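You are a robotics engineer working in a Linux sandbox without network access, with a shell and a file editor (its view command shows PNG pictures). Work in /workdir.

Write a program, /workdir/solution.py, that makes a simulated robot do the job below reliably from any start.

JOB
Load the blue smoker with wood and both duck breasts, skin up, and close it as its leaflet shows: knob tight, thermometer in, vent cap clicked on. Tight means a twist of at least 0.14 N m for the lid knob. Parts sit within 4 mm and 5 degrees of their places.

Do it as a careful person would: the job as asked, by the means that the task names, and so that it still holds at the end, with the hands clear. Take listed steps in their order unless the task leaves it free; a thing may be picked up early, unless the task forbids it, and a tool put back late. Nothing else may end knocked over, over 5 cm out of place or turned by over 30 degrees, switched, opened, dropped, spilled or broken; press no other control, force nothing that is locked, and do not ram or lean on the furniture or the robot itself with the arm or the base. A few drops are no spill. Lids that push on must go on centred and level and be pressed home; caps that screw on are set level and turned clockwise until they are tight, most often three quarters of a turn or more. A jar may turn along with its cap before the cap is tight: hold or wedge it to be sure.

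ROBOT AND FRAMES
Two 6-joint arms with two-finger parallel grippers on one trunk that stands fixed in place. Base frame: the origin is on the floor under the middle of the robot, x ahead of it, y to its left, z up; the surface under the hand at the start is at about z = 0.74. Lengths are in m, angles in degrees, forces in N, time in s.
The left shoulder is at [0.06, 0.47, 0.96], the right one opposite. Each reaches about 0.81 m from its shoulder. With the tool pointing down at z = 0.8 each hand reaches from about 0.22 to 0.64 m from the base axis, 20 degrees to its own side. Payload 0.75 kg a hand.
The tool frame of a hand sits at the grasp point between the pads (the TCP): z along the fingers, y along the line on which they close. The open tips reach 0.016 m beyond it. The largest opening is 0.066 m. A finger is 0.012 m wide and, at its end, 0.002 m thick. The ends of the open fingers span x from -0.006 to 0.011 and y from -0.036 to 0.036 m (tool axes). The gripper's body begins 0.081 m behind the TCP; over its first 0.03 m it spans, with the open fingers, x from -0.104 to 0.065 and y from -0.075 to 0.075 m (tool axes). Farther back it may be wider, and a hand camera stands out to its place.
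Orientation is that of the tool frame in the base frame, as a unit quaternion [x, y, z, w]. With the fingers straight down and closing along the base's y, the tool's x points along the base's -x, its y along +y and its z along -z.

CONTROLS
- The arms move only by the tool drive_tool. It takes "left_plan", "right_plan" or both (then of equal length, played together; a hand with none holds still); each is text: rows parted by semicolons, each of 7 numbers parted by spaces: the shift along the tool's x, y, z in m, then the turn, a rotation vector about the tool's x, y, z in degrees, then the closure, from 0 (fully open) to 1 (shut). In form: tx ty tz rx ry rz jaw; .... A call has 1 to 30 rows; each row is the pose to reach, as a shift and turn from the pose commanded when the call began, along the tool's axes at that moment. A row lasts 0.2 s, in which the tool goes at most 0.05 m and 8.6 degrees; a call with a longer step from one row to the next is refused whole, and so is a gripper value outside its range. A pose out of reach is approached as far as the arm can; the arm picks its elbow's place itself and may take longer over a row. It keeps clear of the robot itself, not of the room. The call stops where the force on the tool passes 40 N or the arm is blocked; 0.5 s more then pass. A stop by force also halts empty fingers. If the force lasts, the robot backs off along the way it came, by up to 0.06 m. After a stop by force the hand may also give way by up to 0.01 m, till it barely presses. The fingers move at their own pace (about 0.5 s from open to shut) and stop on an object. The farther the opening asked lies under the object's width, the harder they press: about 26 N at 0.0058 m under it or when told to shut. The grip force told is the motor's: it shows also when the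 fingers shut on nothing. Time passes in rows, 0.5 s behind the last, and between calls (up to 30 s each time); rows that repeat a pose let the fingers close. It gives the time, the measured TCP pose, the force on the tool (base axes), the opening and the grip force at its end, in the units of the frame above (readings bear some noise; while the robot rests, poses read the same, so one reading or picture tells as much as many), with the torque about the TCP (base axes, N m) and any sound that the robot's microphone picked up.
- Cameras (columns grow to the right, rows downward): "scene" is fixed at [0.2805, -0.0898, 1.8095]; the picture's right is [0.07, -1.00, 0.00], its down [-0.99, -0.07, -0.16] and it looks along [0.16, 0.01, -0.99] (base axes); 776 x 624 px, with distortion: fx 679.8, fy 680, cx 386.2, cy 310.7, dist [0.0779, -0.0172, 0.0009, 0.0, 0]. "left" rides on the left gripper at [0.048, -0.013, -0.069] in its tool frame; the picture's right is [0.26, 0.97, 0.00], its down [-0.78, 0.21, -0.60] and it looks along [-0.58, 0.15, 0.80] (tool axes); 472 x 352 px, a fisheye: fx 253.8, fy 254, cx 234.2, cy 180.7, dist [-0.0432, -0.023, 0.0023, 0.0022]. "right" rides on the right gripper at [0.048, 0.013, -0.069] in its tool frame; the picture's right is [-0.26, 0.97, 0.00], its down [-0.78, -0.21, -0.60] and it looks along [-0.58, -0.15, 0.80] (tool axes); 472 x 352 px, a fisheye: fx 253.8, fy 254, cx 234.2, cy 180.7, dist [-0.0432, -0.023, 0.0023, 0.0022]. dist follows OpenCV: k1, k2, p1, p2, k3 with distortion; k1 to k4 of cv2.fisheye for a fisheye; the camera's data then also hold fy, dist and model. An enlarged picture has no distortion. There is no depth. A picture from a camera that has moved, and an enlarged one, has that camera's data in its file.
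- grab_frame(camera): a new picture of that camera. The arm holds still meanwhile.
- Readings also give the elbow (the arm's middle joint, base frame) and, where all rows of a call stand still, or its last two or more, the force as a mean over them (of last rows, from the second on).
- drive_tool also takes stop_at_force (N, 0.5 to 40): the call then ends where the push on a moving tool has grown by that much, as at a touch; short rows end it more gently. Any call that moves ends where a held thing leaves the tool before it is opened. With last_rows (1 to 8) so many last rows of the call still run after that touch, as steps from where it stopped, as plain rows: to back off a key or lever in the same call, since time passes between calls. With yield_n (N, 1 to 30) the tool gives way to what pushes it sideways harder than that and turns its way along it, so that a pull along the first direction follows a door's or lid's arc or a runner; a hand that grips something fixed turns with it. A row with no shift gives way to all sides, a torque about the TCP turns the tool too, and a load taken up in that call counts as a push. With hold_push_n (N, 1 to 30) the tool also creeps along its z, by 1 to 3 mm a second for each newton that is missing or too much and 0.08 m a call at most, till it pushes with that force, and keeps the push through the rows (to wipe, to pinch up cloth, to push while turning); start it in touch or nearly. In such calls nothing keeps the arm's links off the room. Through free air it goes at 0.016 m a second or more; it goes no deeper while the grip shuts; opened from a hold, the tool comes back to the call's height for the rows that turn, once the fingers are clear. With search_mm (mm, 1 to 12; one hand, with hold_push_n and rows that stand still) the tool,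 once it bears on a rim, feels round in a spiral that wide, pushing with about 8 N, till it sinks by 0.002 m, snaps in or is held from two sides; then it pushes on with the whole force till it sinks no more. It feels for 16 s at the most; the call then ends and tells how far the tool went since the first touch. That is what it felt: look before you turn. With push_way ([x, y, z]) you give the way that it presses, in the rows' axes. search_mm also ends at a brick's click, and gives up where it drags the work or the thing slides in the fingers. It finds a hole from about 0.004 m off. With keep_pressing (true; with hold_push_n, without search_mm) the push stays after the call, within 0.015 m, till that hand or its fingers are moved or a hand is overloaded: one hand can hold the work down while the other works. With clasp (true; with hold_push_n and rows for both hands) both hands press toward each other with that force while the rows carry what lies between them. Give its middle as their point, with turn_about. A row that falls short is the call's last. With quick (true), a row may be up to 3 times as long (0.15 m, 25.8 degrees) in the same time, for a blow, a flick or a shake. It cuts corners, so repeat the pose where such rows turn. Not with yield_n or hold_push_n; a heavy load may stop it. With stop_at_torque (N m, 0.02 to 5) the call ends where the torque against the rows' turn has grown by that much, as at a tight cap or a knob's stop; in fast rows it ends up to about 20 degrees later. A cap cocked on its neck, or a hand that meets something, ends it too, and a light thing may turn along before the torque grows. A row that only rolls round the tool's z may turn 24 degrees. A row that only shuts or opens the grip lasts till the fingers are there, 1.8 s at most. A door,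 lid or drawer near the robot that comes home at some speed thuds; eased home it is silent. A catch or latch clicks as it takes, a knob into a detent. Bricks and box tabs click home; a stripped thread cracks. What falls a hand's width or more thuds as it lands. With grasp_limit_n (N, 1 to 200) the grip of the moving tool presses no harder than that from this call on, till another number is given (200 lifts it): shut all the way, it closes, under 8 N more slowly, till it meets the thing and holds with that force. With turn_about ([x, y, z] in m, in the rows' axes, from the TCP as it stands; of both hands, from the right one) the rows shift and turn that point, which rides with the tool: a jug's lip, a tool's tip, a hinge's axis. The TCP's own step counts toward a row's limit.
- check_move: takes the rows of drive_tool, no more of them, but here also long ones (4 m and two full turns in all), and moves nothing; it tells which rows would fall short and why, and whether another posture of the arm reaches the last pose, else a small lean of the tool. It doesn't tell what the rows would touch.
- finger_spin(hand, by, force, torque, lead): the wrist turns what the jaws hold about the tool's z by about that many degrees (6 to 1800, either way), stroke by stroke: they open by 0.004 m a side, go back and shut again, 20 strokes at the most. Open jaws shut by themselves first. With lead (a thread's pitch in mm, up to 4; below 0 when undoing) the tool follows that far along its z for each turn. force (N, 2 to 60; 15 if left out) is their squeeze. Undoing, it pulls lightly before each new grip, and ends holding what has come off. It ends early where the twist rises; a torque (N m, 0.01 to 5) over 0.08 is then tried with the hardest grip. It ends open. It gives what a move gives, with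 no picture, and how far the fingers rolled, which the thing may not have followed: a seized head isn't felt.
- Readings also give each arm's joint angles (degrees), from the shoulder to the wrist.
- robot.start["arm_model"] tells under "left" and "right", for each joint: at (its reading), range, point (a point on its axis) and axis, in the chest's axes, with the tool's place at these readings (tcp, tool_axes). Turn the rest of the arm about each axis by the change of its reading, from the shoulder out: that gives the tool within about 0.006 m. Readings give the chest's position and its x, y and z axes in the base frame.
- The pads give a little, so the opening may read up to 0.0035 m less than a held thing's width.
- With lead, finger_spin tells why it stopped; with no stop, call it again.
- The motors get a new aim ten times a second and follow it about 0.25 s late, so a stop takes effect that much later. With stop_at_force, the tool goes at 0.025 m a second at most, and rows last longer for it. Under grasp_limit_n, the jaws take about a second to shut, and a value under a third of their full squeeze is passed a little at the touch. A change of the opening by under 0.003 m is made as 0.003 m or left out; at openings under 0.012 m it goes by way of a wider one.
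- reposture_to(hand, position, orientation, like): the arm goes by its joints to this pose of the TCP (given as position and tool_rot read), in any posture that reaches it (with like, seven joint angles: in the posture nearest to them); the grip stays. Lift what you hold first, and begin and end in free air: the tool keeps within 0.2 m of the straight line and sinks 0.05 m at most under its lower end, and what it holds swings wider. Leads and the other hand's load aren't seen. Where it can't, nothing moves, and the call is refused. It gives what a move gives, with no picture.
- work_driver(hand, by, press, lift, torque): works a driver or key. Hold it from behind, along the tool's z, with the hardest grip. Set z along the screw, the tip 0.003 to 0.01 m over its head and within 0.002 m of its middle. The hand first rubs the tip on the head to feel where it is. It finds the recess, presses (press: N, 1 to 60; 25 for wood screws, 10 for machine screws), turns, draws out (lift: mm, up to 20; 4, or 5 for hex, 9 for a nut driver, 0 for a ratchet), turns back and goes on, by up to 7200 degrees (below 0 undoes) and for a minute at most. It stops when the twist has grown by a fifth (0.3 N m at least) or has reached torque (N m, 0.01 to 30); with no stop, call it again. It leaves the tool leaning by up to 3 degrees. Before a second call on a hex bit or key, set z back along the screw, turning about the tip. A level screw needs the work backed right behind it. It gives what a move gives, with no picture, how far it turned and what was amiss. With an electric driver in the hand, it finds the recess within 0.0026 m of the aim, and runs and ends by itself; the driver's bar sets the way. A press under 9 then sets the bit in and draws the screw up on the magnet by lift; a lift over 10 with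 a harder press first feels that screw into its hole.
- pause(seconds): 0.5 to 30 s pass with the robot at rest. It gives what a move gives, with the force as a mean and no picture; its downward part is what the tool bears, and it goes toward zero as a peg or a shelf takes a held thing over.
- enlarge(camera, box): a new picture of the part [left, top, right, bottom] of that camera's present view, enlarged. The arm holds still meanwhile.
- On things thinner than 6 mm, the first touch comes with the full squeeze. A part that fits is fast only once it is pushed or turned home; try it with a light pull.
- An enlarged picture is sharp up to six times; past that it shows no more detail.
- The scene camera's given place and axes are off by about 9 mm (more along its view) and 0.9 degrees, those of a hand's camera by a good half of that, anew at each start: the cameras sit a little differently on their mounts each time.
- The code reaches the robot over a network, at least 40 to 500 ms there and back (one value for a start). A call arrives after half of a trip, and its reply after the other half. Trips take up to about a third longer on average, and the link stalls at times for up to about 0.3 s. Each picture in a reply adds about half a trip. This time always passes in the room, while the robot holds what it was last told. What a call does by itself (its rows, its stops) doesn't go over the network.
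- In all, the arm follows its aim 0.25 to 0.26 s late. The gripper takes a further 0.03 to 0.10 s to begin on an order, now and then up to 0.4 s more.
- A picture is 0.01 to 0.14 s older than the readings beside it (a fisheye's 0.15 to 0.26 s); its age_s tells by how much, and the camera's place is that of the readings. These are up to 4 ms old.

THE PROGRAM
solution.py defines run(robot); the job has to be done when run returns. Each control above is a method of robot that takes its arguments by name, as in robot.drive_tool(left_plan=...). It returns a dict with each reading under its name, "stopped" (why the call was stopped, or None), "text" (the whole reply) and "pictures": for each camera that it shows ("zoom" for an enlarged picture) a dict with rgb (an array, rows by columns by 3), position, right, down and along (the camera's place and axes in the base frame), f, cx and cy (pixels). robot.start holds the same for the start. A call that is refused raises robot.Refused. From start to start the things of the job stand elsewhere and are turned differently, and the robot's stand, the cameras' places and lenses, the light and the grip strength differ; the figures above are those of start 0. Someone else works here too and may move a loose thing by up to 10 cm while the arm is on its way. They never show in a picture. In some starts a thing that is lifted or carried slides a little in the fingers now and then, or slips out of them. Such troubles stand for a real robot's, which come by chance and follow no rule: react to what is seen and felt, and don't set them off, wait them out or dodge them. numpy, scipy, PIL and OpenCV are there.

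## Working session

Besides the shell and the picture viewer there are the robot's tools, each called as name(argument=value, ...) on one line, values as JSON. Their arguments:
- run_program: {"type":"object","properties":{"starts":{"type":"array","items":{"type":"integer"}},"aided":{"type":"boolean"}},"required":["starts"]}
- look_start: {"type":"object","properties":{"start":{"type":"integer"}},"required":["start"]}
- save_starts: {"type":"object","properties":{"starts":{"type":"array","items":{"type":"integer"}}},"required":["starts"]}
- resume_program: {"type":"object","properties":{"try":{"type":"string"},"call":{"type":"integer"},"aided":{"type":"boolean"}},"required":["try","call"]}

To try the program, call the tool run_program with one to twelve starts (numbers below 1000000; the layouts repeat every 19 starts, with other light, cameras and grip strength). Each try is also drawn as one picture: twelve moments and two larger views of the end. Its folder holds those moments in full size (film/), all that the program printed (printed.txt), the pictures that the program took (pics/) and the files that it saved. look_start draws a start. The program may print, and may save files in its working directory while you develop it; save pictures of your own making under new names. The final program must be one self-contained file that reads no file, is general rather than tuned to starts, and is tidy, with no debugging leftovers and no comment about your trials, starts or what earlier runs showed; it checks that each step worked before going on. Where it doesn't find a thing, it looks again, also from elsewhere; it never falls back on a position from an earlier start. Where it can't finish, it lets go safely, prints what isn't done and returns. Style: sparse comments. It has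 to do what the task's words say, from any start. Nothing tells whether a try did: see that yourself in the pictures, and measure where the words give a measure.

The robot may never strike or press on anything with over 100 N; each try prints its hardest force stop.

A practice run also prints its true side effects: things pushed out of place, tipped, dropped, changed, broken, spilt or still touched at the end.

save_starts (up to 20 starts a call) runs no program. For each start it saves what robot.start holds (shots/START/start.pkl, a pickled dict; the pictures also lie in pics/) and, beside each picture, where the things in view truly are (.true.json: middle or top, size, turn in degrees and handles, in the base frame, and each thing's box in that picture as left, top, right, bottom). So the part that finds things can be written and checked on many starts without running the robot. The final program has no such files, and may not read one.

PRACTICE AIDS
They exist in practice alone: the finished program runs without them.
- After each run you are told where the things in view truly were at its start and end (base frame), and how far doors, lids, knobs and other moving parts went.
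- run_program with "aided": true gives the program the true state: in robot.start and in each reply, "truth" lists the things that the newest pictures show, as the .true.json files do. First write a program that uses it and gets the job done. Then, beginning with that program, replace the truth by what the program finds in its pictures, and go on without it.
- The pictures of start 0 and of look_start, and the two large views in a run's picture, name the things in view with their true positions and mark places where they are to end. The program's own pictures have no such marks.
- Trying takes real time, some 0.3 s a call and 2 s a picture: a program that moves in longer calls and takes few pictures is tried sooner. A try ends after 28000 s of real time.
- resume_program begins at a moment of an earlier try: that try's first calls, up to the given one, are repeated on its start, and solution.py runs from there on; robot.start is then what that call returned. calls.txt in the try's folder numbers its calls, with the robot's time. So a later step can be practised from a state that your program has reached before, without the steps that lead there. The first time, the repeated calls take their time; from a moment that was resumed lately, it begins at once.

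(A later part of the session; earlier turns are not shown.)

```bash
cd /workdir && cat src/k_job.py src/z_run.py
```

```text
# ---------------------------------------------------------------- making room

TURNS = {"block": (0, 180), "guard": (0, 180), "grid": (0, 180), "knob": range(0, 360, 45), "cap": range(0, 360, 45)}
RIGHTING = 74  # as far as a hand can tip over next to the table


def seats(slot, base, near=None):
    """The poses that fill a slot of a bearer at base, or only the one nearest to a pose."""
    sort, _, y, z = slot
    poses = [base @ flat(0, y, yaw, z) for yaw in TURNS.get(sort, (0,))]
    return poses if near is None else [min(poses, key=lambda T: norm(between(near, T)))]


def postures(thing, spot):
    """Ways to set a thing down on a spot, as an extra cost and poses; a tipped thing is turned toward upright."""
    T = thing.place()
    if not is_tipped(T):
        return [(0, [spot])]

    def turned(turns):
        return [thing.kind.lying(rz(yaw) @ R @ T[:3, :3], *spot[:3, 3]) for R in turns for yaw in range(0, 360, 30)]

    if tilt_of(T) > 150:
        return [(0, turned([turn(RIGHTING * T[:3, :3] @ rz(a)[:, 0]) for a in range(0, 360, 45)]))]
    righted = turn(min(RIGHTING, tilt_of(T)) * unit(np.cross(T[:3, 2], EZ)))
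    return [(0, turned([righted]))] * (thing.sort != "thermometer") + [(10, turned([np.eye(3)]))]


class Bench(Hands):
    """The pan is too heavy to lift and too far off to load, so it is slid nearer through a cleared lane."""

    bench = home = None

    def choose_bench(self):
        pan = self.things["pan"].place()
        board, grid = (apply(thing.place(), thing.kind.wire)[:, 1] for thing in map(self.things.get, ("board", "grid")))
        start = pan[1, 3]
        y = min(np.clip(grid.max() + 86, 0, 25), board.min() - 84)
        if y - 45 < start < y + 7 and start > -130:
            y = start
        self.bench = flat(298, y, -90)

    def lane(self):
        (x, start), y = self.things["pan"].place()[:2, 3], self.bench[1, 3]
        return Body([box((x - 112, x + 112), (min(y - 80, start), max(y + 76, start + 1)), (TABLE, TABLE + 62)),
                     box((182, max(x, 415)), (y - 80, y + 76), (TABLE, TABLE + 62))]), np.eye(4)

    def delivery(self, thing, spot, layout):
        """What it will cost to bring a thing, or what it bears, from a spot into the smoker."""
        cost, smoker = 0, [(PLATFORM, np.eye(4)), (KINDS["pan"], self.bench)]
        for part in self.things.values():
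            slots = [slot for slot in SLOTS if slot[0] == part.sort]
            if slots and part.rides(thing):
                base = raised(self.bench, 55 * (slots[0][1] == "lid"))
                plan = plan_move(self.arms, part.sort, spot @ inv(thing.place()) @ part.place(),
                                 seats(slots[0], base)[:3], layout + smoker, smoker)
                cost += plan[0] if plan else np.inf
        return cost

    def spots(self, thing, layout, rather_not=()):
        """Free spots on the table near the robot with what they cost, the best first."""
        here, found = thing.place(), []
        yaws = {"guard": (0, -90, 90, 180), "stand": (-90,), "grid": (-90, 90)}.get(thing.sort, (yaw_of(here),))
        for x, y, yaw in itertools.product(range(215, 440, 15), range(-500, 460, 15), yaws):
            spot = flat(x, y, yaw)
            outline = apply(spot, thing.kind.wire)
            cost = norm((spot - here)[:2, 3]) / 100 + abs(wrap(yaw - yaw_of(here))) / 90
            if outline[:, 0].min() > 200 and self.is_bare(outline):
                gap = min(body.gap_to(apply(inv(T), outline), 40) for body, T in layout)
                if gap > (8 if thing.sort == "guard" else 13):
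                    cost += sum(3 * (body.gap_to(apply(inv(T), outline), 40) < 22) for body, T in rather_not)
                    found.append((cost + ((40 - gap) / 14) ** 2, spot))
        return sorted(found, key=lambda item: item[0])

    def hurdle(self, thing, spot, layout):
        """How high a thing has to be lifted on the straight way to a spot."""
        here = thing.place()
        foot = thing.kind.middle + patch(0, 0, 0, *thing.kind.size[:2] / 2 + 8)
        ends = [apply(T, foot) for T in (here, spot)]
        way = np.linspace(*ends, int(norm(spot[:2, 3] - here[:2, 3]) / 12) + 2)[1:].reshape(-1, 3)
        return max(0, heights(way[way[:, 0] > 185], layout).max() - thing.kind.lowest(here))

    def plan_aside(self, thing, keep_free, movable=(), reserve=False):
        """The best plan to set a thing aside so that it can be fetched later, or None."""
        layout, best, limit = self.layout(thing, *movable), None, 40
        loose = [(other.kind, other.place()) for other in movable
                 if clearance(other.kind, other.place(), keep_free) > 12]
        spots = self.spots(thing, layout + keep_free, loose)
        for cost, spot in spots[:120:8] if is_tipped(thing.place()) else spots:
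            if cost < limit:
                cost += self.hurdle(thing, spot, layout) / 4
            for extra, goals in postures(thing, spot):
                if cost + extra < limit and clearance(thing.kind, spot, layout + keep_free) > 8:
                    plan = plan_move(self.arms, thing.sort, None if reserve else thing.place(), goals, layout, layout,
                                     limit - cost - extra)
                    total = cost + extra + plan[0] + self.delivery(thing, spot, layout) if plan else np.inf
                    if total < limit:
                        best, limit = plan, total - 1.5
        return best

    def clear_lane(self):
        """Takes the next thing out of the pan's way; tells whether there was one."""
        pan, guard, grid = (self.things[name] for name in ("pan", "guard", "grid"))
        small = [thing for thing in self.known() if not thing.parent and not thing.slot
                 and thing.kind.size.max() < (120 if thing.place()[2, 3] < TABLE + 4 else 100)]
        keep_free = [self.lane()]
        in_lane = [thing for thing in small + [grid, guard] if not thing.parent
                   and clearance(thing.kind, thing.place(), keep_free) < (-3 if thing is grid else 10)]
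        if guard in in_lane:
            plan = self.plan_aside(guard, keep_free, small, True)
            if plan:
                keep_free.append((guard.kind, plan[3]))
        for thing in small + in_lane:
            if thing in in_lane or clearance(thing.kind, thing.place(), keep_free) < 10:
                plan = self.plan_aside(thing, keep_free[:1] if thing is guard else keep_free)
                if thing is guard and thing.place()[0, 3] > 500 and (not plan or plan[0] > 9):
                    self.drag(thing, BAR_ENDS, nudge(thing.place(), np.r_[-130, np.zeros(5)]))
                elif plan:
                    self.set_aside(thing, plan)
                else:
                    raise Trouble(f"there is no room for the {thing.sort}")
                return True
        for thing in small:
            if not is_tipped(thing.place()) and self.delivery(thing, thing.place(), self.layout(thing, pan)) == np.inf:
                plan = self.plan_aside(thing, keep_free)
                if plan:
                    self.set_aside(thing, plan)
                    return True
        return False

    def fetch_pan(self):
        """Does the next step of bringing the pan to where the hands can load it; tells whether there was one."""
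        pan = self.things["pan"]
        (x, y), far = pan.place()[:2, 3], pan.place()[0, 3] > 450
        if far or self.bench is None:
            self.choose_bench()
        goal = self.bench
        if x < goal[0, 3] + 20 and abs(y - goal[1, 3]) < 25 and abs(wrap(yaw_of(pan.place()) + 90)) < 15:
            return False
        if not self.clear_lane():
            if abs(y - goal[1, 3]) > (7 if far else 20):
                board, slant = self.things["board"], 0.15 * abs(y - goal[1, 3])
                nearest = min(x, apply(board.place(), board.kind.wire)[:, 0].max() + 118) if far else goal[0, 3]
                self.drag(pan, LONG_WALLS, flat(np.clip(nearest, x - slant, x + slant), goal[1, 3], -90))
            else:
                self.drag(pan, SHORT_WALLS[52 if self.things["grid"].slot else 42], goal)
        return True

    def stand_is_home(self, shift, spin):
        miss = between(self.things["stand"].place(), self.home)
        return norm(miss[:2]) < shift and abs(miss[5]) < spin

    def return_stand(self):
        """Carries the stand round the smoker toward where it stood, or shoves it the last bit that no grip allows."""
        stand, pan = self.things["stand"], self.things["pan"]
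        here, layout, home = stand.place(), self.layout(stand), self.home
        yaw = yaw_of(home) + np.clip(wrap(yaw_of(pan.place()) - yaw_of(home), 180), -22, 22)
        shifts = itertools.product(range(-60, 120, 4), range(-160, 161, 20))
        for shift in sorted(shifts, key=lambda shift: np.hypot(shift[0], 3 * shift[1])):
            spot = flat(*home[:2, 3] + shift, yaw)
            way = between(here, spot)
            if clearance(stand.kind, spot, layout) < 2 or norm(way) < 10:
                continue
            if -75 < way[0] < -8 and abs(way[1]) < 11 and abs(way[5]) < 12:
                return self.shove(stand, BEHIND, spot)
            if stand.kind.gap(spot, pan.kind, pan.place(), 50) > 47:
                plan = plan_move(self.arms, "stand", here, [spot], layout, layout, 8)
                if plan:
                    side = pan.place()[1, 3] + np.clip(here[1, 3] - pan.place()[1, 3], -140, 140)
                    return self.set_aside(stand, plan, [(T[0, 3], side) for T in (here, spot)])
        raise Trouble("no hand can bring the stand back")

    def move_aside(self, things):
        for thing in things:
            plan = self.plan_aside(thing, [])
            if plan:
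                return self.set_aside(thing, plan)
        raise Trouble(f"no hand can bring the {things[0].sort}")

    def free_hand(self, arm):
        """Puts down what a hand still holds: where it was, on a free spot or else right below."""
        thing = arm.held
        if thing:
            with suppress(Trouble):
                self.grip(arm, thing)
                self.put(arm, *thing.origin)
        if arm.held:
            with suppress(Trouble):
                self.grip(arm, thing)
                layout = self.layout(thing)
                for _, spot in self.spots(thing, layout):
                    T = spot @ arm.hold.T
                    if strain(arm, T) + crowding(T, arm.hold.release, thing.kind, spot, layout) < 6:
                        self.put(arm, None, spot)
                        break
        if arm.held:
            with suppress(Trouble):
                while arm.width > arm.hold.least and arm.creep(raised(arm.place(), -8), learn=False)[2] > -5:
                    pass
            self.mislay(thing)
            arm.held = None
        if arm.jaw == 1:
            arm.open(max(arm.width + 7, arm.hold.release))


# ---------------------------------------------------------------- the job

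class Job(Bench):
    tight = snapped = False
    latest, returns = None, 0

    def open_slots(self):
        return [slot for slot in SLOTS if all(thing.slot != slot for thing in self.things.values())]

    def strays(self):
        """The things that lie in or on the smoker but not in their places."""
        pan = self.things["pan"]
        return [thing for thing in self.known() if not thing.slot and thing is not pan
                and (abs(apply(inv(pan.place()) @ thing.place(), thing.kind.middle)) < pan.kind.high + 200 * EZ).all()]

    def load(self, slot):
        """Brings the part that is easiest to fetch into a slot, or first to where a hand can fetch it."""
        bearer = self.things[slot[1]]
        strays, plans = self.strays(), []
        parts = [thing for thing in strays or self.known() if thing.sort == slot[0] and not thing.slot]
        if strays:
            parts = sorted(parts, key=lambda thing: norm((thing.place() - seats(slot, bearer.place())[0])[:2, 3]))[:1]
        for thing in parts:
            goals = seats(slot, bearer.place(), thing.place() if thing.parent is bearer else None)
            if is_tipped(thing.place()):
                goals = [goals[0] @ pose(R=rz(a)) for a in range(0, 360, 30) if thing.sort == "thermometer"]
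            layout, ribs = self.layout(thing), (RIBS, self.things["pan"].place())
            plan = plan_move(self.arms, thing.sort, thing.place(), goals, layout + [ribs], layout)
            if plan:
                plans.append((plan, thing))
        if not parts and not strays:
            for thing in self.things.values():
                thing.sought = False
            raise Trouble(f"the {slot[0]} is nowhere to be seen")
        if not plans:
            stand = self.things["stand"]
            return self.move_aside([stand if thing.rides(stand) else thing for thing in parts or strays])
        (_, arm, hold, goal), thing = min(plans, key=lambda item: item[0][0])
        goal = inv(bearer.place()) @ goal
        self.grasp(arm, thing, hold)
        self.put(arm, bearer, goal)
        thing.slot, thing.tries, self.latest = slot, thing.tries + 1, thing.sort
        if thing.sort == "lid":  # it hides the pan, so it stands for the whole smoker from here on
            thing.rest(None, TABLE + slot[3], 1, 0.5)
            thing.kind = CLOSED
            bearer.attach(thing, flat(0, 0, 0, -slot[3]), [0.7, 0.7, 0.2, 0.1, 0.1, 0.4])

    def inspect(self):
        """Measures the parts last put in; one that is off its place has to be put in again."""
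        root = self.things[self.things["pan"].blocks[-1]]
        parts = [thing for thing in self.known() if thing.sort == self.latest and thing.slot and thing is not root]
        shot = self.zoom(apply(root.place(), root.kind.wire), 25)
        self.belief.blur(root.name, [1.5, 1.5, 0, 0, 0, 0.7])
        self.locate(shot, self.scene_camera, ["scene"], root, 0.3)
        for thing in [thing for thing in parts if self.in_view(shot, thing) > 0.3]:
            self.belief.blur(thing.name, [2, 2, 0, 0, 0, 1.5])
            seen = self.locate(shot, self.scene_camera, ["scene"], thing, min(0.4, thing.wanted()))
            T = self.belief[thing.name]
            shift, spin = np.hypot(T[0, 3], T[1, 3] - thing.slot[2]), abs(wrap(yaw_of(T), 180)) * (thing.sort not in ROUND)
            trace("INSPECT", thing.name, round(seen, 2), T[:3, 3], round(shift, 1), round(spin, 1)); audit(self, thing, thing.parent)  # DEV
            if not seen or shift > min(3.6, 2.3 + 0.3 * thing.tries) or spin > min(4.5, 2.9 + 0.4 * thing.tries):
                print(f"The {thing.sort} is {shift:.1f} mm and {spin:.1f} degrees off its place.")
                thing.slot = None
                if not seen:
                    thing.lose()
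        keep(shot)  # DEV

    def tighten(self):
        """Runs the knob down in long strokes, then turns it on in small steps until the twist is enough."""
        knob = self.things["knob"]
        knob.attach(knob.parent, flat(0, 0, 0, 42), [0.3, 0.3, 1.5, 0.2, 0.2, 1])
        arm, hold = plan_touch(self.arms, knob, HOLDS["knob"], self.layout(knob))
        self.enclose(arm, knob, hold)
        for _ in range(9):
            arm.roll(-150 - arm.q[5], 20)
            self.grip(arm, knob)
            if not arm.roll(280, 10, stop_at_torque=0.1):
                trace("STROKE stop", arm.q[5], arm.twist())  # DEV
                for _ in range(15):
                    arm.roll(1.5, 2)
                    trace("  twist", round(arm.q[5], 1), round(arm.twist(), 2))  # DEV
                    if arm.twist() > 0.3:
                        self.tight = True
                        break
            arm.open(hold.opening)
            if self.tight:
                knob.rest(knob.parent, 40, 0.3, 1)
                return self.rise(arm, 930)
        raise Trouble("the knob does not get tight")

    def snap(self):
        """Presses the cap home with the shut fingers."""
        cap = self.things["cap"]
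        arm, hold = plan_touch(self.arms, cap, CAP_TOP, self.layout(cap))
        aim = self.approach(arm, cap, hold)
        arm.shut(200)
        arm.go(aim(5), 8)
        arm.settle(aim(5))
        arm.creep(aim(), learn=False)
        arm.clicked = False
        for force in (10, 16, 23, 30):
            arm.press(force)
            self.snapped = arm.clicked
            if self.snapped:
                cap.rest(cap.parent, 40, 0.3, 1)
                return self.rise(arm, 930)
        raise Trouble("the cap does not click on")

    def step(self):
        """Looks at the table and does what is next; tells whether there was anything to do."""
        self.survey()
        if self.things["stand"].origin is None:
            self.home = self.things["stand"].place()
        if self.latest:
            self.inspect()
        slots = self.open_slots()
        save_state(self, slots[:1])  # DEV
        if not self.things["lid"].slot and self.fetch_pan():
            return True
        if self.things["knob"].slot and not self.tight:
            self.tighten()
        elif self.things["cap"].slot and not self.snapped:
            self.snap()
        elif slots:
            self.load(slots[0])
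        elif self.returns < 5 and not self.stand_is_home(45, 27):
            self.returns += 1
            self.return_stand()
        else:
            return False
        return True

    def left_to_do(self):
        return ([f"put in the {slot[0]}" for slot in self.open_slots()]
                + ["tighten the knob"] * (not self.tight) + ["click the cap on"] * (not self.snapped)
                + ["put the stand back"] * (self.home is not None and not self.stand_is_home(50, 30)))


def do_job(job):
    troubles = (Trouble, job.robot.Refused)
    failures = 0
    for _ in range(80):
        try:
            if not job.step():
                break
            failures = 0
        except troubles as trouble:
            print(f"Setback: {trouble}.")
            trace("!!!", trouble)  # DEV
            failures += 1
            for arm in job.arms:
                if arm.hold and not arm.parked:
                    arm.hold.cost += 1.5
                with suppress(*troubles):
                    job.free_hand(arm)
            if failures > 5:
                break
    with suppress(*troubles):
        job.park_arms()
    print("Not done: " + ", ".join(job.left_to_do()) + "." if job.left_to_do() else "The smoker is loaded and closed.")


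def run(robot):
    do_job(Job(robot))
```

```bash
cd /workdir && cat src/i_hands.py src/h_plan.py
```

```text
# ---------------------------------------------------------------- handling

WEIGHTS = {"pan": 12, "lid": 4.6, "guard": 1.8, "duck": 1.6, "stand": 1.3, "grid": 0.7}  # N
GRIPS = {"duck": 5, "cap": 3}  # N; anything else takes the full grip
DEPTHS = {"guard": 17, "grid": 15.5, "lid": 7, "knob": 8, "cap": 10.5, "thermometer": 34}  # from first touch to seat
RESTS = {"block": 7, "guard": 5, "duck": 7, "knob": 4.2, "cap": 5.2, "thermometer": 17}  # higher is not in the seat
LEVEL = {"grid": 2.5, "lid": 1.6}
UNGUIDED, PEGS = ("block", "guard", "duck"), ("knob", "thermometer")


class Hands(Survey):
    """Taking, carrying, sliding and setting down."""

    def confirm(self, arm, thing):
        self.belief.blur(thing.name, [0.4, 0.4, 0, 0, 0, 0.4])
        if not self.look(arm, thing)[thing]:
            thing.misses += 1
            raise Trouble(f"the {thing.sort} is not where it was")

    def approach(self, arm, thing, hold):
        """Brings the open hand over a thing; returns what gives the tool pose at a height above the hold."""
        def aim(height=0.0):
            return raised(thing.place() @ hold.T, height)

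        trace("GRASP", thing.name, arm.name, hold.note, thing.place()[:3, 3])  # DEV
        planned, arm.hold = thing.place(), hold
        arm.jump(arm.over(aim(), max(915, aim(90)[2, 3])))
        arm.open()
        self.look(arm)
        arm.jaw = 1 - hold.opening / OPEN
        for height in (55, 22):
            arm.go(aim(height))
            self.confirm(arm, thing)
            if norm(between(planned, thing.place())[:3 if thing.sort in ROUND else 6]) > 20:
                raise Trouble(f"the {thing.sort} stands otherwise than planned")
        return aim

    def enclose(self, arm, thing, hold):
        aim = self.approach(arm, thing, hold)
        arm.go(aim(7), 8)
        arm.settle(aim(7), 1.0)
        if arm.creep(aim())[2] < -4.5:
            for other in HOLDS.get(thing.sort, []):
                other.cost += abs(other.T[:3, 1] @ hold.T[:3, 1])
            raise Trouble(f"the fingers meet something beside the {thing.sort}")
        arm.settle(aim())
        self.look(arm, thing); audit(self, thing, None); trace("  grasp miss", between(aim(), arm.place()))  # DEV

    def grip(self, arm, thing):
        most = arm.hold.width + (7 if thing.sort == "pan" else 3)
        arm.shut(GRIPS.get(thing.sort, 200))
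        if arm.width > most and thing.sort in GRIPS:  # a light grip stalls if the fingertips rub on something
            arm.creep(raised(arm.place(), 2.5))
            arm.shut(GRIPS[thing.sort])
        if not arm.hold.least < arm.width < most:
            raise Trouble(f"the fingers closed to {arm.width:.0f} mm on the {thing.sort}")

    def grasp(self, arm, thing, hold):
        self.enclose(arm, thing, hold)
        self.grip(arm, thing)
        thing.origin = thing.parent, self.belief[thing.name]
        relative = inv(arm.place()) @ thing.place()
        relative[1, 3] -= apply(relative, hold.point)[1]
        thing.attach(arm, relative, [1.2, 1, 1.2, 1.5, 2, 1.5])
        arm.held = thing

    def mislay(self, thing):
        """Notes that a thing has to be sought somewhere below where it was."""
        T = thing.place()
        floor = heights(apply(T, [thing.kind.middle]), self.layout(thing))[0]
        thing.attach(None, raised(T, floor - thing.kind.lowest(T)), [5] * 6)
        thing.lose()

    def let_go(self, arm, parent, z, shift=2.0, spin=2.0):
        thing, arm.held = arm.held, None
        if parent or tilt_of(thing.place()) < 10:
            thing.rest(parent, z, shift, spin)
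        else:
            self.mislay(thing)
        arm.relax()
        arm.open(arm.hold.release)
        arm.go(raised(arm.place(), 50), 12)
        if thing.found:
            self.look(arm, thing)
            audit(self, thing, thing.parent)  # DEV

    def check_load(self, arm, *things):
        """Looks at how the held thing sits, and at some other things."""
        thing = arm.held
        if arm.width < arm.hold.least:
            raise Trouble(f"the {thing.sort} slipped out")
        self.belief.blur(thing.name, [0.25, 0.1, 0.25, 0.3, 0.5, 0.2])
        shares = self.look(arm, *things)
        if things and thing.kind.size.max() > 100:
            audit(self, thing, things[0])  # DEV
            self.belief.blur(thing.name, [1.5, 1.5, 0.3, 0, 0, 0.8])
            for other, share in self.look_from_above(thing, *things).items():
                shares[other] += share
        for other in things:
            if not shares[other] and self.in_view(self.shot, other) > 0.3:
                other.misses += 1
                raise Trouble(f"the {other.sort} is not where it was")
        if things and not shares[thing] and not thing.unseen:  # after one fresh grip it is set in by feel
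            thing.unseen = True
            raise Trouble(f"the {thing.sort} is not seen in the hand")
        return shares[thing]

    def carry(self, arm, goal, margin):
        """Takes the held thing to a tool pose, as low as what stands on the way allows."""
        thing, start = arm.held, arm.place()
        layout, hand = self.layout(thing), hand_body(round(arm.width))

        def is_clear(tool):
            T = tool @ self.belief[thing.name]
            points = apply(T, thing.kind.wire)
            return (clearance(thing.kind, T, layout, margin) >= margin and clearance(hand, tool, layout, 14) >= 14
                    and (points[:, 2].min() > TABLE + 50 or self.room_at(points) > 15))

        for z in max(start[2, 3], goal[2, 3]) + np.arange(0, 150, 12):
            path = arm.path(at_height(start, z), at_height(goal, z))
            if path and all(is_clear(arm.place(q)) for q in path):
                if z > start[2, 3] + 2:
                    arm.go(at_height(start, z), 15)
                arm.go(at_height(goal, z), 20)
                if z > goal[2, 3] + 2:
                    arm.go(goal, 12)
                return
        raise Trouble(f"there is no way for the {thing.sort}")

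    def hover(self, arm, aim, parent, height, via=()):
        """Lifts the held thing and brings it over its place, by way of some points as far as they are in reach."""
        thing = arm.held
        arm.load = -WEIGHTS.get(thing.sort, 0) * EZ
        arm.go(raised(arm.place(), 22), 8)
        margin = 14 if self.check_load(arm) else 35
        for point in via:
            stop = nudge(aim(height), np.r_[point - (aim() @ self.belief[thing.name])[:2, 3], np.zeros(4)])
            if strain(arm, stop) < np.inf:
                self.carry(arm, stop, margin)
        self.carry(arm, aim(height), margin)
        if parent:
            self.belief.blur(parent.blocks[-1], [0.4, 0.4, 0, 0, 0, 0.2])
        for _ in range(3):
            self.check_load(arm, *[parent] * bool(parent))
            audit(self, thing, parent)  # DEV
            miss = between(arm.place(), aim(height))
            if norm(miss[:2]) < 2.5 and norm(miss[3:]) < 1.5:
                break
            arm.go(aim(height), 8)

    def line_up(self, arm, aim, parent, height):
        """Brings the held thing closely over its place."""
        foot = self.belief[arm.held.name][:3, 3]
        if norm((aim(height) - arm.place())[:3, 3]) > 5:
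            arm.go(aim(height), 10)
        for _ in range(3):
            arm.settle(aim(height), point=foot)
            self.check_load(arm, parent)
            audit(self, arm.held, parent)  # DEV
            if norm(between(arm.place() @ pose(foot), aim(height) @ pose(foot))[[0, 1, 5]]) < 0.9:
                break

    def lower(self, arm, aim, height, stir=0.0, end=-2.5):
        """Sets the held thing down from a height above its place, feeling for it; tells how high it came to rest."""
        foot = self.belief[arm.held.name][:3, 3]
        if stir:
            arm.creep(aim(height - 3), foot, learn=False)
            height -= 11
            miss = arm.creep(aim(height), foot, stir, learn=False)
            trace("  stirred to", round(height, 1), "miss", miss)  # DEV
            if miss[2] < -4:
                return height - miss[2]
        levels, step = np.linspace(height, end, int((height - end) / 6 + 2.6), retstep=True)
        rest = np.inf
        for height in levels[1:]:
            last, rest = rest, height - arm.creep(aim(height), foot, learn=False)[2]
            trace("  lowered to", round(height, 1), "rest", round(rest, 1), between(arm.place() @ pose(foot), aim(height) @ pose(foot)))  # DEV
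            if rest > height + 4 and rest > last + 0.6 * step:
                break
        return rest

    def seat(self, arm, aim, parent):
        """Lowers the held thing into its seat, feeling for the way in."""
        sort = arm.held.sort
        depth, peg = DEPTHS.get(sort, 0), sort in PEGS
        gap = depth + 4.5 + peg if depth else 7
        if sort == "guard":  # its skirts have to pass the ledges first
            self.line_up(arm, aim, parent, 48)
            self.lower(arm, aim, 48, end=gap + 2)
        for stir in (2, 3.5, 2.5, 4.5, 3):
            self.line_up(arm, aim, parent, gap)
            rest = self.lower(arm, aim, gap, stir * (sort not in PEGS + UNGUIDED))
            trace("REST", sort, rest)  # DEV
            if peg and rest > 3:
                arm.press(6, **{"search_mm": 4} if rest > depth - 5 - depth / 10 else {})
                rest = (arm.place() - aim())[2, 3]
                trace("REST after search", rest)  # DEV
            if sort in LEVEL and rest < 5.5:
                self.belief.blur(arm.held.name, [2] * 6)
                self.look(arm)
                trace("LEVEL", sort, round(rest, 1), turn_of(arm.held.place())[:2], round(tilt_of(arm.held.place()), 1)); audit(self, arm.held, parent)  # DEV
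                if rest < 4.8 and tilt_of(arm.held.place()) < LEVEL[sort]:
                    return
            elif rest < RESTS.get(sort, 0):
                if sort in UNGUIDED:
                    self.line_up(arm, aim, parent, max(rest, 0) + 0.5)
                return
        raise Trouble(f"the {sort} does not go into its seat")

    def put(self, arm, parent, goal, via=()):
        """Carries the held thing to a pose on the table or on another thing and lets it go there."""
        thing = arm.held

        def aim(above=0.0):
            return raised((parent.place() @ goal if parent else goal) @ inv(self.belief[thing.name]), above)

        miss = between(arm.place(), aim())
        if parent and thing.sort in UNGUIDED and norm(miss[:3]) < 9 and norm(miss[3:]) < 12:
            self.check_load(arm, parent)
            self.line_up(arm, aim, parent, 2)
        elif parent:
            self.hover(arm, aim, parent, max(parent.kind.size[2] + 15 - goal[2, 3], 20))
            self.seat(arm, aim, parent)
        else:
            self.hover(arm, aim, None, 22, via)
            self.lower(arm, aim, 22)
        self.let_go(arm, parent, goal[2, 3])

    def set_aside(self, thing, plan, via=()):
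        _, arm, hold, goal = plan
        self.grasp(arm, thing, hold)
        self.put(arm, None, goal, via)

    def drag(self, thing, choices, goal):
        arm, hold, end = plan_drag(self.arms, thing, choices, goal, self.layout(thing))
        self.grasp(arm, thing, hold)
        aim = end @ inv(self.belief[thing.name])
        arm.load = unit(arm.place()[:3, 3] - aim[:3, 3]) * WEIGHTS[thing.sort]
        with suppress(Trouble):
            way = between(arm.place(), aim)
            if norm(way[:2]) > 40:
                arm.go(nudge(aim, -way * 25 / norm(way[:2])), 10)
            arm.go(aim, 6)
        self.let_go(arm, None, TABLE, 5, 4)

    def shove(self, thing, choices, goal):
        """Slides a light thing with the fingers behind it."""
        choices = [hold for hold in choices if hold.point @ (inv(thing.place()) @ goal)[:3, 3] < 0]
        arm, hold, end = plan_drag(self.arms, thing, choices, goal, self.layout(thing))
        aim = self.approach(arm, thing, hold)
        arm.go(aim(), 6)
        arm.go(end @ hold.T, 4)
        thing.attach(None, end, [3, 3, 0.3, 0.2, 0.2, 5])
        arm.go(arm.over(arm.place(), TABLE + 120), 10)
        self.look(arm, thing)


# ---------------------------------------------------------------- grasps and places

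class Hold:
    """The tool's pose on a thing, with the fingertips at a point."""

    def __init__(self, point, R, width, room, cost):
        self.point, self.T, self.cost = point, pose(point - R @ TIP, R), cost
        self.width, self.opening, self.release = width, min(OPEN, width + 2 * room), min(OPEN, width + 7)
        self.least = max(1.2, min(width - 4, 0.8 * width))
        self.note = round(yaw_of(R @ DOWN)), round(tilt_of(R @ DOWN)), room  # DEV


def holds(point, widths, lean, tilts=(0,), rooms=(8, 4.5), cost=0):
    """Holds for each direction of the closing line in widths that lean by up to lean and reach down to a point."""
    return [Hold(point + 4.8 * abs(ry(a)[0, 2]) * EZ, rz(yaw) @ rx(tilt) @ ry(-a) @ DOWN, width, room,
                 cost + (a / 20) ** 2 + (tilt / 4) ** 2 + (room < 7))
            for yaw, width in widths.items() for a in range(-(lean // 10) * 5, lean + 1, 5)
            for tilt in tilts for room in rooms]


def slanted(z, widths):
    """Holds through a point of a thing's axis from all sides, for when it has tipped over."""
    turns = [(rz(yaw) @ ry(a) @ DOWN, width) for yaw, width in widths.items() for a in range(-175, 180, 10)]
    return [Hold(z * EZ + 3 * R[:, 2], R, width, 7, 0) for R, width in turns]


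def behind(side, R):
    """A hold with both fingers just behind a long side of the stand, to push it."""
    hand = apply(pose(22 * EZ - R @ TIP, R), hand_body(40).wire)
    y = 24.5 - (side * hand[hand[:, 2] < 43, 1]).min()
    return Hold(np.array([0, side * y, 22]), R, 40, 0, (tilt_of(R @ DOWN) / 20) ** 2)


def all_round(width, step=15):
    return dict.fromkeys(range(0, 360, step), width)


SIDEWAYS, BLOCK_WIDTHS = (0, -3, 3, -6, 6), {-3: 26.5, 87: 30.3, 177: 26.5, 267: 30.3}
HOLDS = {
    "block": holds((0, 0, 3.5), BLOCK_WIDTHS, 30) + holds((0, 0, 7.5), BLOCK_WIDTHS, 30, cost=3),
    "duck": holds((0, 0, 4), {0: 50, 180: 50}, 40, SIDEWAYS),
    "guard": holds((0, 0, 28.5), {90: 12, 270: 12}, 45, SIDEWAYS, (10,)),
    "grid": holds((0, 0, 10), {0: 3, 180: 3}, 45, SIDEWAYS, (10,)),
    "lid": holds((0, 0, 42), all_round(6), 35, rooms=(10,)),
    "knob": holds((0, 0, 13), all_round(36), 0),
    "cap": holds((0, 0, 5), all_round(24), 0),
    "thermometer": holds((0, 0, 41), all_round(36), 0),
    "stand": holds((0, 0, 18), {0: 44, 180: 44}, 40),
}
SLANTED = {"block": slanted(8.5, BLOCK_WIDTHS), "cap": slanted(8.5, all_round(24, 45)),
           "knob": slanted(19, all_round(36, 45)), "thermometer": slanted(44.5, all_round(36, 45))}
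for _hold in HOLDS["knob"]:
    _hold.T[:2, 3] = 0
CAP_TOP = holds((0, 0, 17), all_round(0), 0, rooms=(17,))
LONG_WALLS = [hold for x in (-66.5, 66.5) for hold in holds((x, 0, 49.5), {90: 3, 270: 3}, 45, SIDEWAYS, (8,))]
SHORT_WALLS = {z: [hold for y in (-101.5, 101.5) for hold in holds((0, y, z), {0: 3, 180: 3}, 30, SIDEWAYS, (7,))]
               for z in (42, 52)}
BEHIND = [behind(side, rx(side * a) @ ry(b) @ rz(yaw) @ DOWN)
          for side, a, b, yaw in itertools.product((-1, 1), range(-15, 31, 5), range(-20, 21, 5), (90, 270))]
BAR_ENDS = [hold for y in (-43, 43) for hold in holds((0, y, 28.5), {90: 12, 270: 12}, 45, SIDEWAYS, (10,))]


def strain(arm, T):
    """What a tool pose costs for being near the end of the arm's reach."""
    q = ik(arm.side, T) if T[2, 2] < -0.55 else None
    if q is None or q[2] < 41 or q[4] < 14 or q[4] > 115 or abs(q[5]) > 162:
        return np.inf
    return (max(0, 65 - q[2]) / 12) ** 2 + (max(0, abs(q[5]) - 140) / 15) ** 2 + (max(0, 30 - q[4]) / 10) ** 2


def crowding(T, width, kind, place, layout):
    """What a tool pose costs for being near the thing it takes and those around."""
    hand = hand_body(round(width))
    if hand.lowest(T) < TABLE + 2 or HOUSING.lowest(T) < TABLE + 8:
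        return np.inf
    gap = clearance(hand, T, layout, 8)
    return np.inf if gap < 2 or hand.gap(T, kind, place, 2) < 1 else (8 - gap) ** 2 / 10


def plan_move(arms, sort, start, goals, before, after, limit=40.0):
    """The cheapest (cost, arm, hold, goal) that takes a thing from start to one of the goals, or None."""
    kind, options, best, picks = KINDS[sort], [], None, {}
    tipped = start is not None and is_tipped(start)
    for arm, hold in itertools.product(arms, SLANTED.get(sort, []) if tipped else HOLDS[sort]):
        cost = hold.cost + (strain(arm, start @ hold.T) if start is not None else 0)
        if tipped:
            cost += (tilt_of(start @ hold.T @ pose(R=DOWN)) / 30) ** 2 + (20 * (start @ hold.T)[2, 1]) ** 2
        if cost < limit:
            options += [(cost + strain(arm, goal @ hold.T), arm, hold, goal) for goal in goals
                        if abs((goal @ hold.T)[2, 1]) < 0.2]
    for cost, arm, hold, goal in sorted(options, key=lambda option: option[0]):
        if cost >= limit:
            break
        if start is not None:
            if hold not in picks:
                picks[hold] = crowding(start @ hold.T, hold.opening, kind, start, before)
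            cost += picks[hold]
        if cost < limit:
            cost += crowding(goal @ hold.T, hold.release, kind, goal, after)
        if cost < limit - 0.2 and (start is None or arm.path(raised(start @ hold.T, 70), raised(goal @ hold.T, 70), 60)):
            best, limit = (cost, arm, hold, goal), cost - 0.3
    return best


def plan_touch(arms, thing, choices, layout):
    """The best (arm, hold) for working on a thing where it is."""
    def cost(option):
        arm, hold = option
        T = thing.place() @ hold.T
        return hold.cost + strain(arm, T) + (8 - clearance(hand_body(round(hold.opening)), T, layout, 8)) ** 2 / 10

    best = min(itertools.product(arms, choices), key=cost)
    if cost(best) == np.inf:
        raise Trouble(f"no hand reaches the {thing.sort}")
    return best


def plan_drag(arms, thing, choices, goal, layout):
    """The (arm, hold, pose) that slides a thing farthest toward a goal with the least strain."""
    start, options, best, limit = thing.place(), [], None, np.inf
    way = between(start, goal)
    for arm, hold in itertools.product(arms, choices):
        worst = 0
        for share in np.linspace(0, 1, 13):
            worst = max(worst, strain(arm, nudge(start, share * way) @ hold.T))
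            if worst == np.inf:
                break
            pushing = (start[:3, :3] @ hold.point)[:2] @ way[:2] < 0
            if share * norm(way[:2]) > 15 or share == 1:
                cost = hold.cost / 2 + worst + 3 * worst ** 2 + 2 * pushing + 25 * (1 - share)
                options.append((cost, arm, hold, nudge(start, share * way)))
    for cost, arm, hold, end in sorted(options, key=lambda option: option[0]):
        for T in (start, end):
            if cost < limit:
                cost += crowding(T @ hold.T, hold.opening, thing.kind, T, layout)
        if cost < limit:
            best, limit = (arm, hold, end), cost
    if not best:
        raise Trouble(f"no hand can slide the {thing.sort}")
    return best
```

```bash
cd /workdir && cat src/c_models.py src/d_belief.py
```

```text
# ---------------------------------------------------------------- shapes of the things
# A thing's frame is at the middle of its foot. An edge row holds a point, its tangent, the way
# inward, the change of tone expected on going inward (or zeros) and a weight.

WOOD, BLUE, STEEL, BLACK = (0, -0.26, 0), (-0.15, 0.44, 0.06), (0, 0, 0), (-0.45, 0, 0)
WHITE, RED, SKIN, WIRE = (0.15, -0.03, 0), (-0.1, -0.74, -0.5), (0.05, -0.25, -0.05), (0.3, 0, 0)
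ANY, DARKER, LIGHTER = (0, 0, 0), (-1, 0, 0), (1, 0, 0)


def edge_rows(points, tangents, inward, cue, weight):
    parts = (tangents, inward, cue)
    return np.c_[points, np.hstack([np.broadcast_to(p, points.shape) for p in parts]), np.full(len(points), weight)]


def line(a, b, inward, cue=ANY, weight=1.0, count=20):
    return edge_rows(np.linspace(a, b, count), unit(np.subtract(b, a)), inward, cue, weight)


def ring(centre, radius, cue, weight=1.0, count=24):
    out = np.array([rz(a)[:, 0] for a in np.arange(count) * 360 / count])
    return edge_rows(centre + radius * out, np.cross(EZ, out), -out, cue, weight)


def frame(x, y, z, cue, weight):
    return [side for s in (-1, 1) for side in (line([s * x, 6 - y, z], [s * x, y - 6, z], -s * EX, cue, weight, 26),
                                               line([6 - x, s * y, z], [x - 6, s * y, z], -s * EY, cue, weight, 16))]


class Outline:
    """The rim, and the sharp edges inside it, of a convex shape as seen from a point."""

    def __init__(self, corners, tone, count, weight=1.0, creases=0.0):
        hull = ConvexHull(corners)
        self.corners, self.tone, self.count, self.weight, self.creases = corners, tone, count, weight, creases
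        self.middle, self.planes = hull.points[hull.vertices].mean(0), hull.equations
        self.ends, self.faces, cosine = creases_of(hull)
        self.sharp = cosine < 0.5

    def edges(self, eye):
        front = self.planes[:, :3] @ eye + self.planes[:, 3] > 0
        one, other = front[self.faces[0]], front[self.faces[1]]
        rim = one != other
        use = rim | (one & other & self.sharp & (self.creases > 0))
        a, b, rim = self.ends[0][use], self.ends[1][use], rim[use]
        if not len(a):
            return np.zeros((0, 13))
        length = norm(unit(a - eye) - unit(b - eye), axis=1)
        total = np.cumsum(length)
        at = (np.arange(self.count) + 0.5) / self.count * total[-1]
        k = np.searchsorted(total, at)
        points = b[k] + (a[k] - b[k]) * ((total[k] - at) / length[k])[:, None]
        rows = edge_rows(points, unit(b[k] - a[k]), unit(self.middle - points), ANY, self.weight)
        rows[rim[k], 9:12] = np.nan
        rows[~rim[k], 12] *= self.creases
        return rows


def lathe(profile, y=0):
    return np.array([rz(a) @ [r, 0, z] + y * EY for a in range(0, 360, 9) for r, z in profile])


def stack(levels, corner=0.0):
    """Corners of rounded rectangles given as half length, half width and height."""
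    return np.array([np.r_[np.sign(rz(a)[:2, 0]) * [x - corner, y - corner], z] + corner * rz(a)[:, 0]
                     for a in np.add.outer([0, 90, 180, 270], [1, 45, 89]).ravel() for x, y, z in levels])


def breast(profile, power=2.7):
    t = np.radians(np.arange(0, 360, 7.5))
    x, y = (np.sign(v) * abs(v) ** (2 / power) for v in (np.cos(t), np.sin(t)))
    return np.vstack([np.c_[x * a, y * b, np.full(len(t), z)] for a, b, z in profile])


class Kind(Body):
    def __init__(self, size, tone, solids, outlines, marks=(), least=0.55):
        super().__init__(solids)
        self.size, self.tone, self.outlines = np.array(size, float), tone, outlines
        self.marks = np.vstack([np.zeros((0, 13)), *marks])
        self.least = least  # the share of its edges that a true match shows


def grid_wires():
    thin, thick = (lathe([(r, -1), (r, 1)])[::3] for r in (0.8, 1.35))
    wires = [Outline((thin * [1, 1, 56])[:, [2, 0, 1]] + [0, 12.03 * k, 2.6], WIRE, 8, 0.3) for k in range(-7, 8) if k]
    for half, far, order in ((54, 96.7, [2, 0, 1]), (88, 61.7, [0, 2, 1])):
        wires += [Outline((thick * [1, 1, half])[:, order] + np.array([s * far, 1.6, 0])[order], WIRE, 36)
                  for s in (-1, 1)]
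    return wires


PAN_WALLS = [part for s in (-1, 1) for part in (box((s * 65, s * 68), (-103, 103), (0, 62)),
                                                box((-68, 68), (s * 100, s * 103), (0, 62)),
                                                box((s * 60, s * 65), (-81, 81), (42, 46.5)))]
RIBS = Body([box((s * 24.5, s * 26.5), (-80, 80), (3, 7)) for s in (-1, 1)])
COLLAR, GROMMET = -70.1, 83.3
BLOCK = np.array([[s * x * k, s * y * k, z] for x, y in ((15.95, 12.45), (-14.4, 14)) for s in (-1, 1)
                  for k, z in ((0.98, 0.1), (1, 16.8))])
LID_PARTS = [slab(63, 98, 0, 7), slab(67, 102, 7, 39.5), drum(3, 40, 52), drum(8, 40, 52, COLLAR),
             drum(8, 40, 48, GROMMET)]


def lid_kind(*foot):
    return Kind((136, 206, 52), BLUE, LID_PARTS,
                [Outline(stack([*foot, (68, 103, 37.5), (66, 101, 40)], 5.5), BLUE, 140),
                 Outline(lathe([(8, 40), (8, 47), (7, 48)], GROMMET), BLACK, 24),
                 Outline(lathe([(8, 40), (8, 52)], COLLAR), STEEL, 20, 0.6),
                 Outline(lathe([(3, 40), (3, 52)]), STEEL, 12, 0.6)],
                [ring([0, COLLAR, 52], 5.3, DARKER, 0.6, 16)])


CLOSED = lid_kind((66.9, 101.9, -52.4), (68, 103, -48.4))  # on the pan, the two have one outline
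KINDS = {
    "pan": Kind((136, 206, 62), BLUE, PAN_WALLS + [slab(66, 101, 0, 3)],
                [Outline(stack([(66.9, 101.9, 2.6), (68, 103, 6.6), (68, 103, 61.2)], 5), BLUE, 160)],
                frame(65.3, 100.3, 62, DARKER, 1) + frame(67.8, 102.8, 61.5, ANY, 0.6)),
    "lid": lid_kind((68, 103, 7.2)),
    "guard": Kind((112, 188, 37), STEEL,
                  [slab(55, 93, 0, 26.5), slab(6, 50, 26, 37), box((-56, 56), (91, 94), (26, 30.5)),
                   box((-56, 56), (-94, -91), (26, 30.5))],
                  [Outline(stack([(56, 94, 26.8), (56, 94, 30)]), STEEL, 120),
                   Outline(stack([(6, 50, 26.5), (6, 50, 35), (4, 48, 37)]), STEEL, 40, 0.7)]),
    "grid": Kind((127, 197, 30), STEEL, [slab(62, 97, 0, 1), slab(20, 1.5, 2, 30)],
                 grid_wires() + [Outline(stack([(19.8, 1.3, 3), (19.8, 1.3, 29.3)]), WOOD, 30, 0.7, 1)], least=0.45),
    "block": Kind((32, 28, 17), WOOD, [Solid(BLOCK)], [Outline(BLOCK, WOOD, 72, creases=1)], least=0.6),
    "duck": Kind((112, 50, 26), SKIN, [Solid(breast([(55, 24, 0), (55, 24, 14), (35, 13, 25)])[::3])],
                 [Outline(breast([(52.6, 22.2, 0), (55.6, 25.2, 6), (55.6, 25.2, 11), (53.2, 22.8, 18.6),
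                                  (39.6, 16.2, 24.5)]), SKIN, 80)], least=0.45),
    "knob": Kind((36, 36, 28), BLACK, [drum(17.5, 14, 27.5), drum(10, 0, 14)],
                 [Outline(lathe([(15, 14.1), (16.9, 15.1), (17.7, 17), (17.7, 25), (16.8, 27), (15, 27.8)]), BLACK, 60),
                  Outline(lathe([(10, 0), (10, 14)]), BLACK, 24, 0.7)]),
    "cap": Kind((24, 24, 17), RED, [drum(12, 0, 17)],
                [Outline(lathe([(11.9, 0), (11.9, 15.3), (11.4, 16.4), (10.3, 16.9)]), RED, 50)],
                [ring([0, 0, -0.2], 8.3, DARKER, count=24)]),
    "thermometer": Kind((36, 36, 53), STEEL, [drum(18, 40, 52.4), drum(2, 0, 40)],
                        [Outline(lathe([(18, 40), (18, 52.4)]), STEEL, 30, 0.4),
                         Outline(lathe([(2, 0), (2, 34)]), STEEL, 24, 0.6)],
                        [ring([0, 0, 52.4], 17.8, LIGHTER, count=48), ring([0, 0, 52.8], 1.7, DARKER, count=10)]),
    "stand": Kind((80, 44, 40), WOOD, [slab(40, 22, 0, 40)],
                  [Outline(stack([(40, 22, 0), (40, 22, 40)]), WOOD, 110, creases=1)]),
    "board": Kind((280, 66, 8), WHITE, [slab(140, 33, 0, 8)],
                  [Outline(stack([(140, 33, 0.5), (140, 33, 7.5)], 2), WHITE, 140)]),
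}

# The leaflet's steps: the sort of part, what bears it, and its place along and above that.
SLOTS = [("block", "pan", 56, 3.3), ("block", "pan", 0, 3.3), ("block", "pan", -56, 3.3), ("guard", "pan", 0, 3.3),
         ("grid", "pan", 0, 46.5), ("duck", "pan", 46.6, 49.5), ("duck", "pan", -46.6, 49.5), ("lid", "pan", 0, 55),
         ("knob", "lid", 0, 44), ("cap", "lid", COLLAR, 41.5), ("thermometer", "lid", GROMMET, 14)]

TIP = np.array([2.7, 0, 16])
HAND_BODY = [box((-25, 38), (-75, 75), (-108, -81)), box((-104, -30), (-23, 23), (-140, -92)),
             box((-30, 32), (-32, 32), (-215, -100)), box((38, 68), (-27, 27), (-92, -65))]
HOUSING = Body(HAND_BODY)
PLATFORM = Kind((82, 1120, 95), BLACK, [box((100, 182), (-560, 560), (TABLE, 835))], [])


def finger_solids(width):
    """The two fingers, each as a blade and a knuckle, in the tool frame."""
    blade = [(-2.1, 0, 16), (7.5, 0, 16), (-2.1, 2.2, 16), (7.5, 2.2, 16),
             (-26, 6, -50), (21, 6, -50), (-26, 30, -50), (21, 30, -50)]
    knuckle = [(x, y, z) for x, z in ((18, -35), (30, -47), (28, -60), (20, -81), (-22, -81), (-27, -50))
               for y in (6, 26 if z > -55 else 38)]
    return [Solid((np.array(part) + width / 2 * EY) * [1, s, 1]) for part in (blade, knuckle) for s in (-1, 1)]


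@lru_cache(None)
def hand_body(width):
    return Body(finger_solids(width) + HAND_BODY)


def finger_edges(width):
    rows = []
    for s in (-1, 1):
        y, out = s * (width / 2 + 0.12), s * EY
        inner, outer = np.array([-0.36, s * 0.1, -1]), np.array([0.2, s * 0.43, -1])
        rows += [line([-1, y, 16.1], [5, y, 16.1], out - EZ, DARKER, count=8),
                 line([-2.1, y, 16] + 3 * inner, [-2.1, y, 16] + 50 * inner, out, DARKER, count=24),
                 line([7.5, y + s * 2.15, 16] + 2 * outer, [7.5, y + s * 2.15, 16] + 30 * outer, -EX, DARKER)]
    return np.vstack(rows)


def visible_edges(kind, T, eye, others):
    """The edges of a thing at T that the eye can see; others lists (kind, pose) of the things around."""
    local = apply(inv(T), eye)
    parts = [outline.edges(local) for outline in kind.outlines]
    tones = np.vstack([np.tile(o.tone, (len(p), 1)) for o, p in zip(kind.outlines, parts)] + [kind.marks[:, :3]])
    rows = np.vstack(parts + [kind.marks])
    behind, nearest = np.tile(np.array(WOOD), (len(rows), 1)), np.full(len(rows), np.inf)
    clear = np.ones(len(rows), bool)
    for other, place in [(kind, T)] + others:
        into = inv(place) @ T
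        start, points = apply(into, local), apply(into, rows[:, :3])
        slack = 3 / norm(points - start, axis=1)
        for solid in other.solids:
            t = solid.crossing(start, points, -0.8 if place is T else 0.3)
            clear &= t > 1 - slack
            behind[t < nearest], nearest = other.tone, np.minimum(t, nearest)
    contrast = tones - behind
    rim = np.isnan(rows[:, 9])
    rows[rim, 9:12] = (unit(contrast) * (norm(contrast, axis=1, keepdims=True) > 0.2))[rim]
    return rows[clear]


# ---------------------------------------------------------------- arm geometry

UPPER, BEND, FORE, HAND = 305.85, 11.227, 300.0, 199.7


def chain(side, q):
    """The tool's pose, and a point on and the direction of each joint's axis."""
    waist = rz(q[0])
    forearm = waist @ ry(q[1] + q[2])
    rolled = forearm @ rz(q[3])
    tool = rolled @ ry(q[4]) @ rz(q[5])
    shoulder = np.array([60, 470 * side, 960.0])
    elbow = shoulder + UPPER * (waist @ ry(q[1] + BEND))[:, 2]
    wrist = elbow + FORE * forearm[:, 2]
    return (pose(wrist + HAND * tool[:, 2], tool), np.array([shoulder, shoulder, elbow, wrist, wrist, wrist]),
            np.array([EZ, waist[:, 1], waist[:, 1], forearm[:, 2], rolled[:, 1], tool[:, 2]]))


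def fk(side, q):
    return chain(side, q)[0]


def jacobian(side, q):
    T, points, axes = chain(side, q)
    return np.r_[np.radians(np.cross(axes, T[:3, 3] - points).T), axes.T]


def ik(side, T):
    w = T[:3, 3] - HAND * T[:3, 2] - [60, 470 * side, 960]
    cosine = (w @ w - UPPER ** 2 - FORE ** 2) / (2 * UPPER * FORE)
    if abs(cosine) >= 1:
        return None
    bend = np.arccos(cosine)
    upper = np.arctan2(np.hypot(w[0], w[1]), w[2]) - np.arctan2(FORE * np.sin(bend), UPPER + FORE * cosine)
    waist, upper, bend = np.degrees([np.arctan2(w[1], w[0]), upper, bend])
    M = (rz(waist) @ ry(upper + bend)).T @ T[:3, :3]
    wrist = [np.arctan2(M[1, 2], M[0, 2]), np.arccos(np.clip(M[2, 2], -1, 1)), np.arctan2(M[2, 1], -M[2, 0])]
    return np.r_[waist, upper - BEND, bend + BEND, np.degrees(wrist)]


def joint_loads(side, q):
    """How much of the arm's weight each joint bears, about 1 at full stretch."""
    outward = fk(side, q)[:3, 2] @ rz(q[0])[:, 0]
    upper, fore = np.sin(np.radians([q[1] + BEND, q[1] + q[2]]))
    return np.array([0, 0.6 * upper + 0.4 * fore + 0.1 * outward, fore + 0.25 * outward, 0, outward, 0])


# ---------------------------------------------------------------- estimation

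class Belief:
    """An extended Kalman filter over named vectors and poses."""

    def __init__(self):
        self.value, self.slots, self.cov = {}, {}, np.zeros((0, 0))

    def __getitem__(self, name):
        return self.value[name]

    def save(self):
        return dict(self.value), self.cov.copy()

    def restore(self, saved):
        self.value, self.cov = dict(saved[0]), saved[1].copy()

    def moved(self, name, step):
        value = self.value[name]
        return nudge(value, step) if value.ndim == 2 else value + step

    def put(self, name, value, sd):
        """Sets a block afresh, independent of all others."""
        if name not in self.slots:
            self.slots[name] = np.arange(len(sd)) + len(self.cov)
            self.cov = np.pad(self.cov, (0, len(sd)))
        slot = self.slots[name]
        self.value[name] = value
        self.cov[slot], self.cov[:, slot] = 0, 0
        self.cov[slot, slot] = np.square(sd)

    def blur(self, name, sd):
        self.cov[self.slots[name], self.slots[name]] += np.square(sd)

    def fade(self, name, keep, sd):
        slot = self.slots[name]
        self.value[name] = self.value[name] * keep
        self.cov[slot] *= keep
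        self.cov[:, slot] *= keep
        self.blur(name, np.sqrt(1 - keep ** 2) * np.array(sd))

    def slope(self, function, names):
        """A pose that depends on the named blocks, and its derivative."""
        T, H = function(), np.zeros((6, len(self.cov)))
        for name in set(names):
            saved = self.value[name]
            for column, step in zip(self.slots[name], np.eye(len(self.slots[name])) * 1e-3):
                self.value[name] = self.moved(name, step)
                H[:, column] = between(T, function()) * 1e3
                self.value[name] = saved
        return T, H

    def derive(self, name, function, names, sd):
        """Replaces a pose by a function of the present state."""
        T, H = self.slope(function, names)
        slot, cross = self.slots[name], H @ self.cov
        self.cov[slot], self.cov[:, slot] = cross, cross.T
        self.cov[np.ix_(slot, slot)] = cross @ H.T + np.diag(np.square(sd))
        self.value[name] = T

    def absorb(self, H, spread, step, information):
        """Takes in a step that was fitted with spread as its prior."""
        gain = self.cov @ H.T
        change = gain @ np.linalg.solve(spread, step)
        self.cov = self.cov - gain @ np.linalg.solve(information @ spread + np.eye(len(step)), information) @ gain.T
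        self.cov = (self.cov + self.cov.T) / 2
        self.value = {name: self.moved(name, change[slot]) for name, slot in self.slots.items()}

    def measure(self, H, miss, sd):
        spread = H @ self.cov @ H.T + np.diag(np.square(sd))
        self.absorb(H, spread, miss, np.eye(len(miss)) * 1e6)
```

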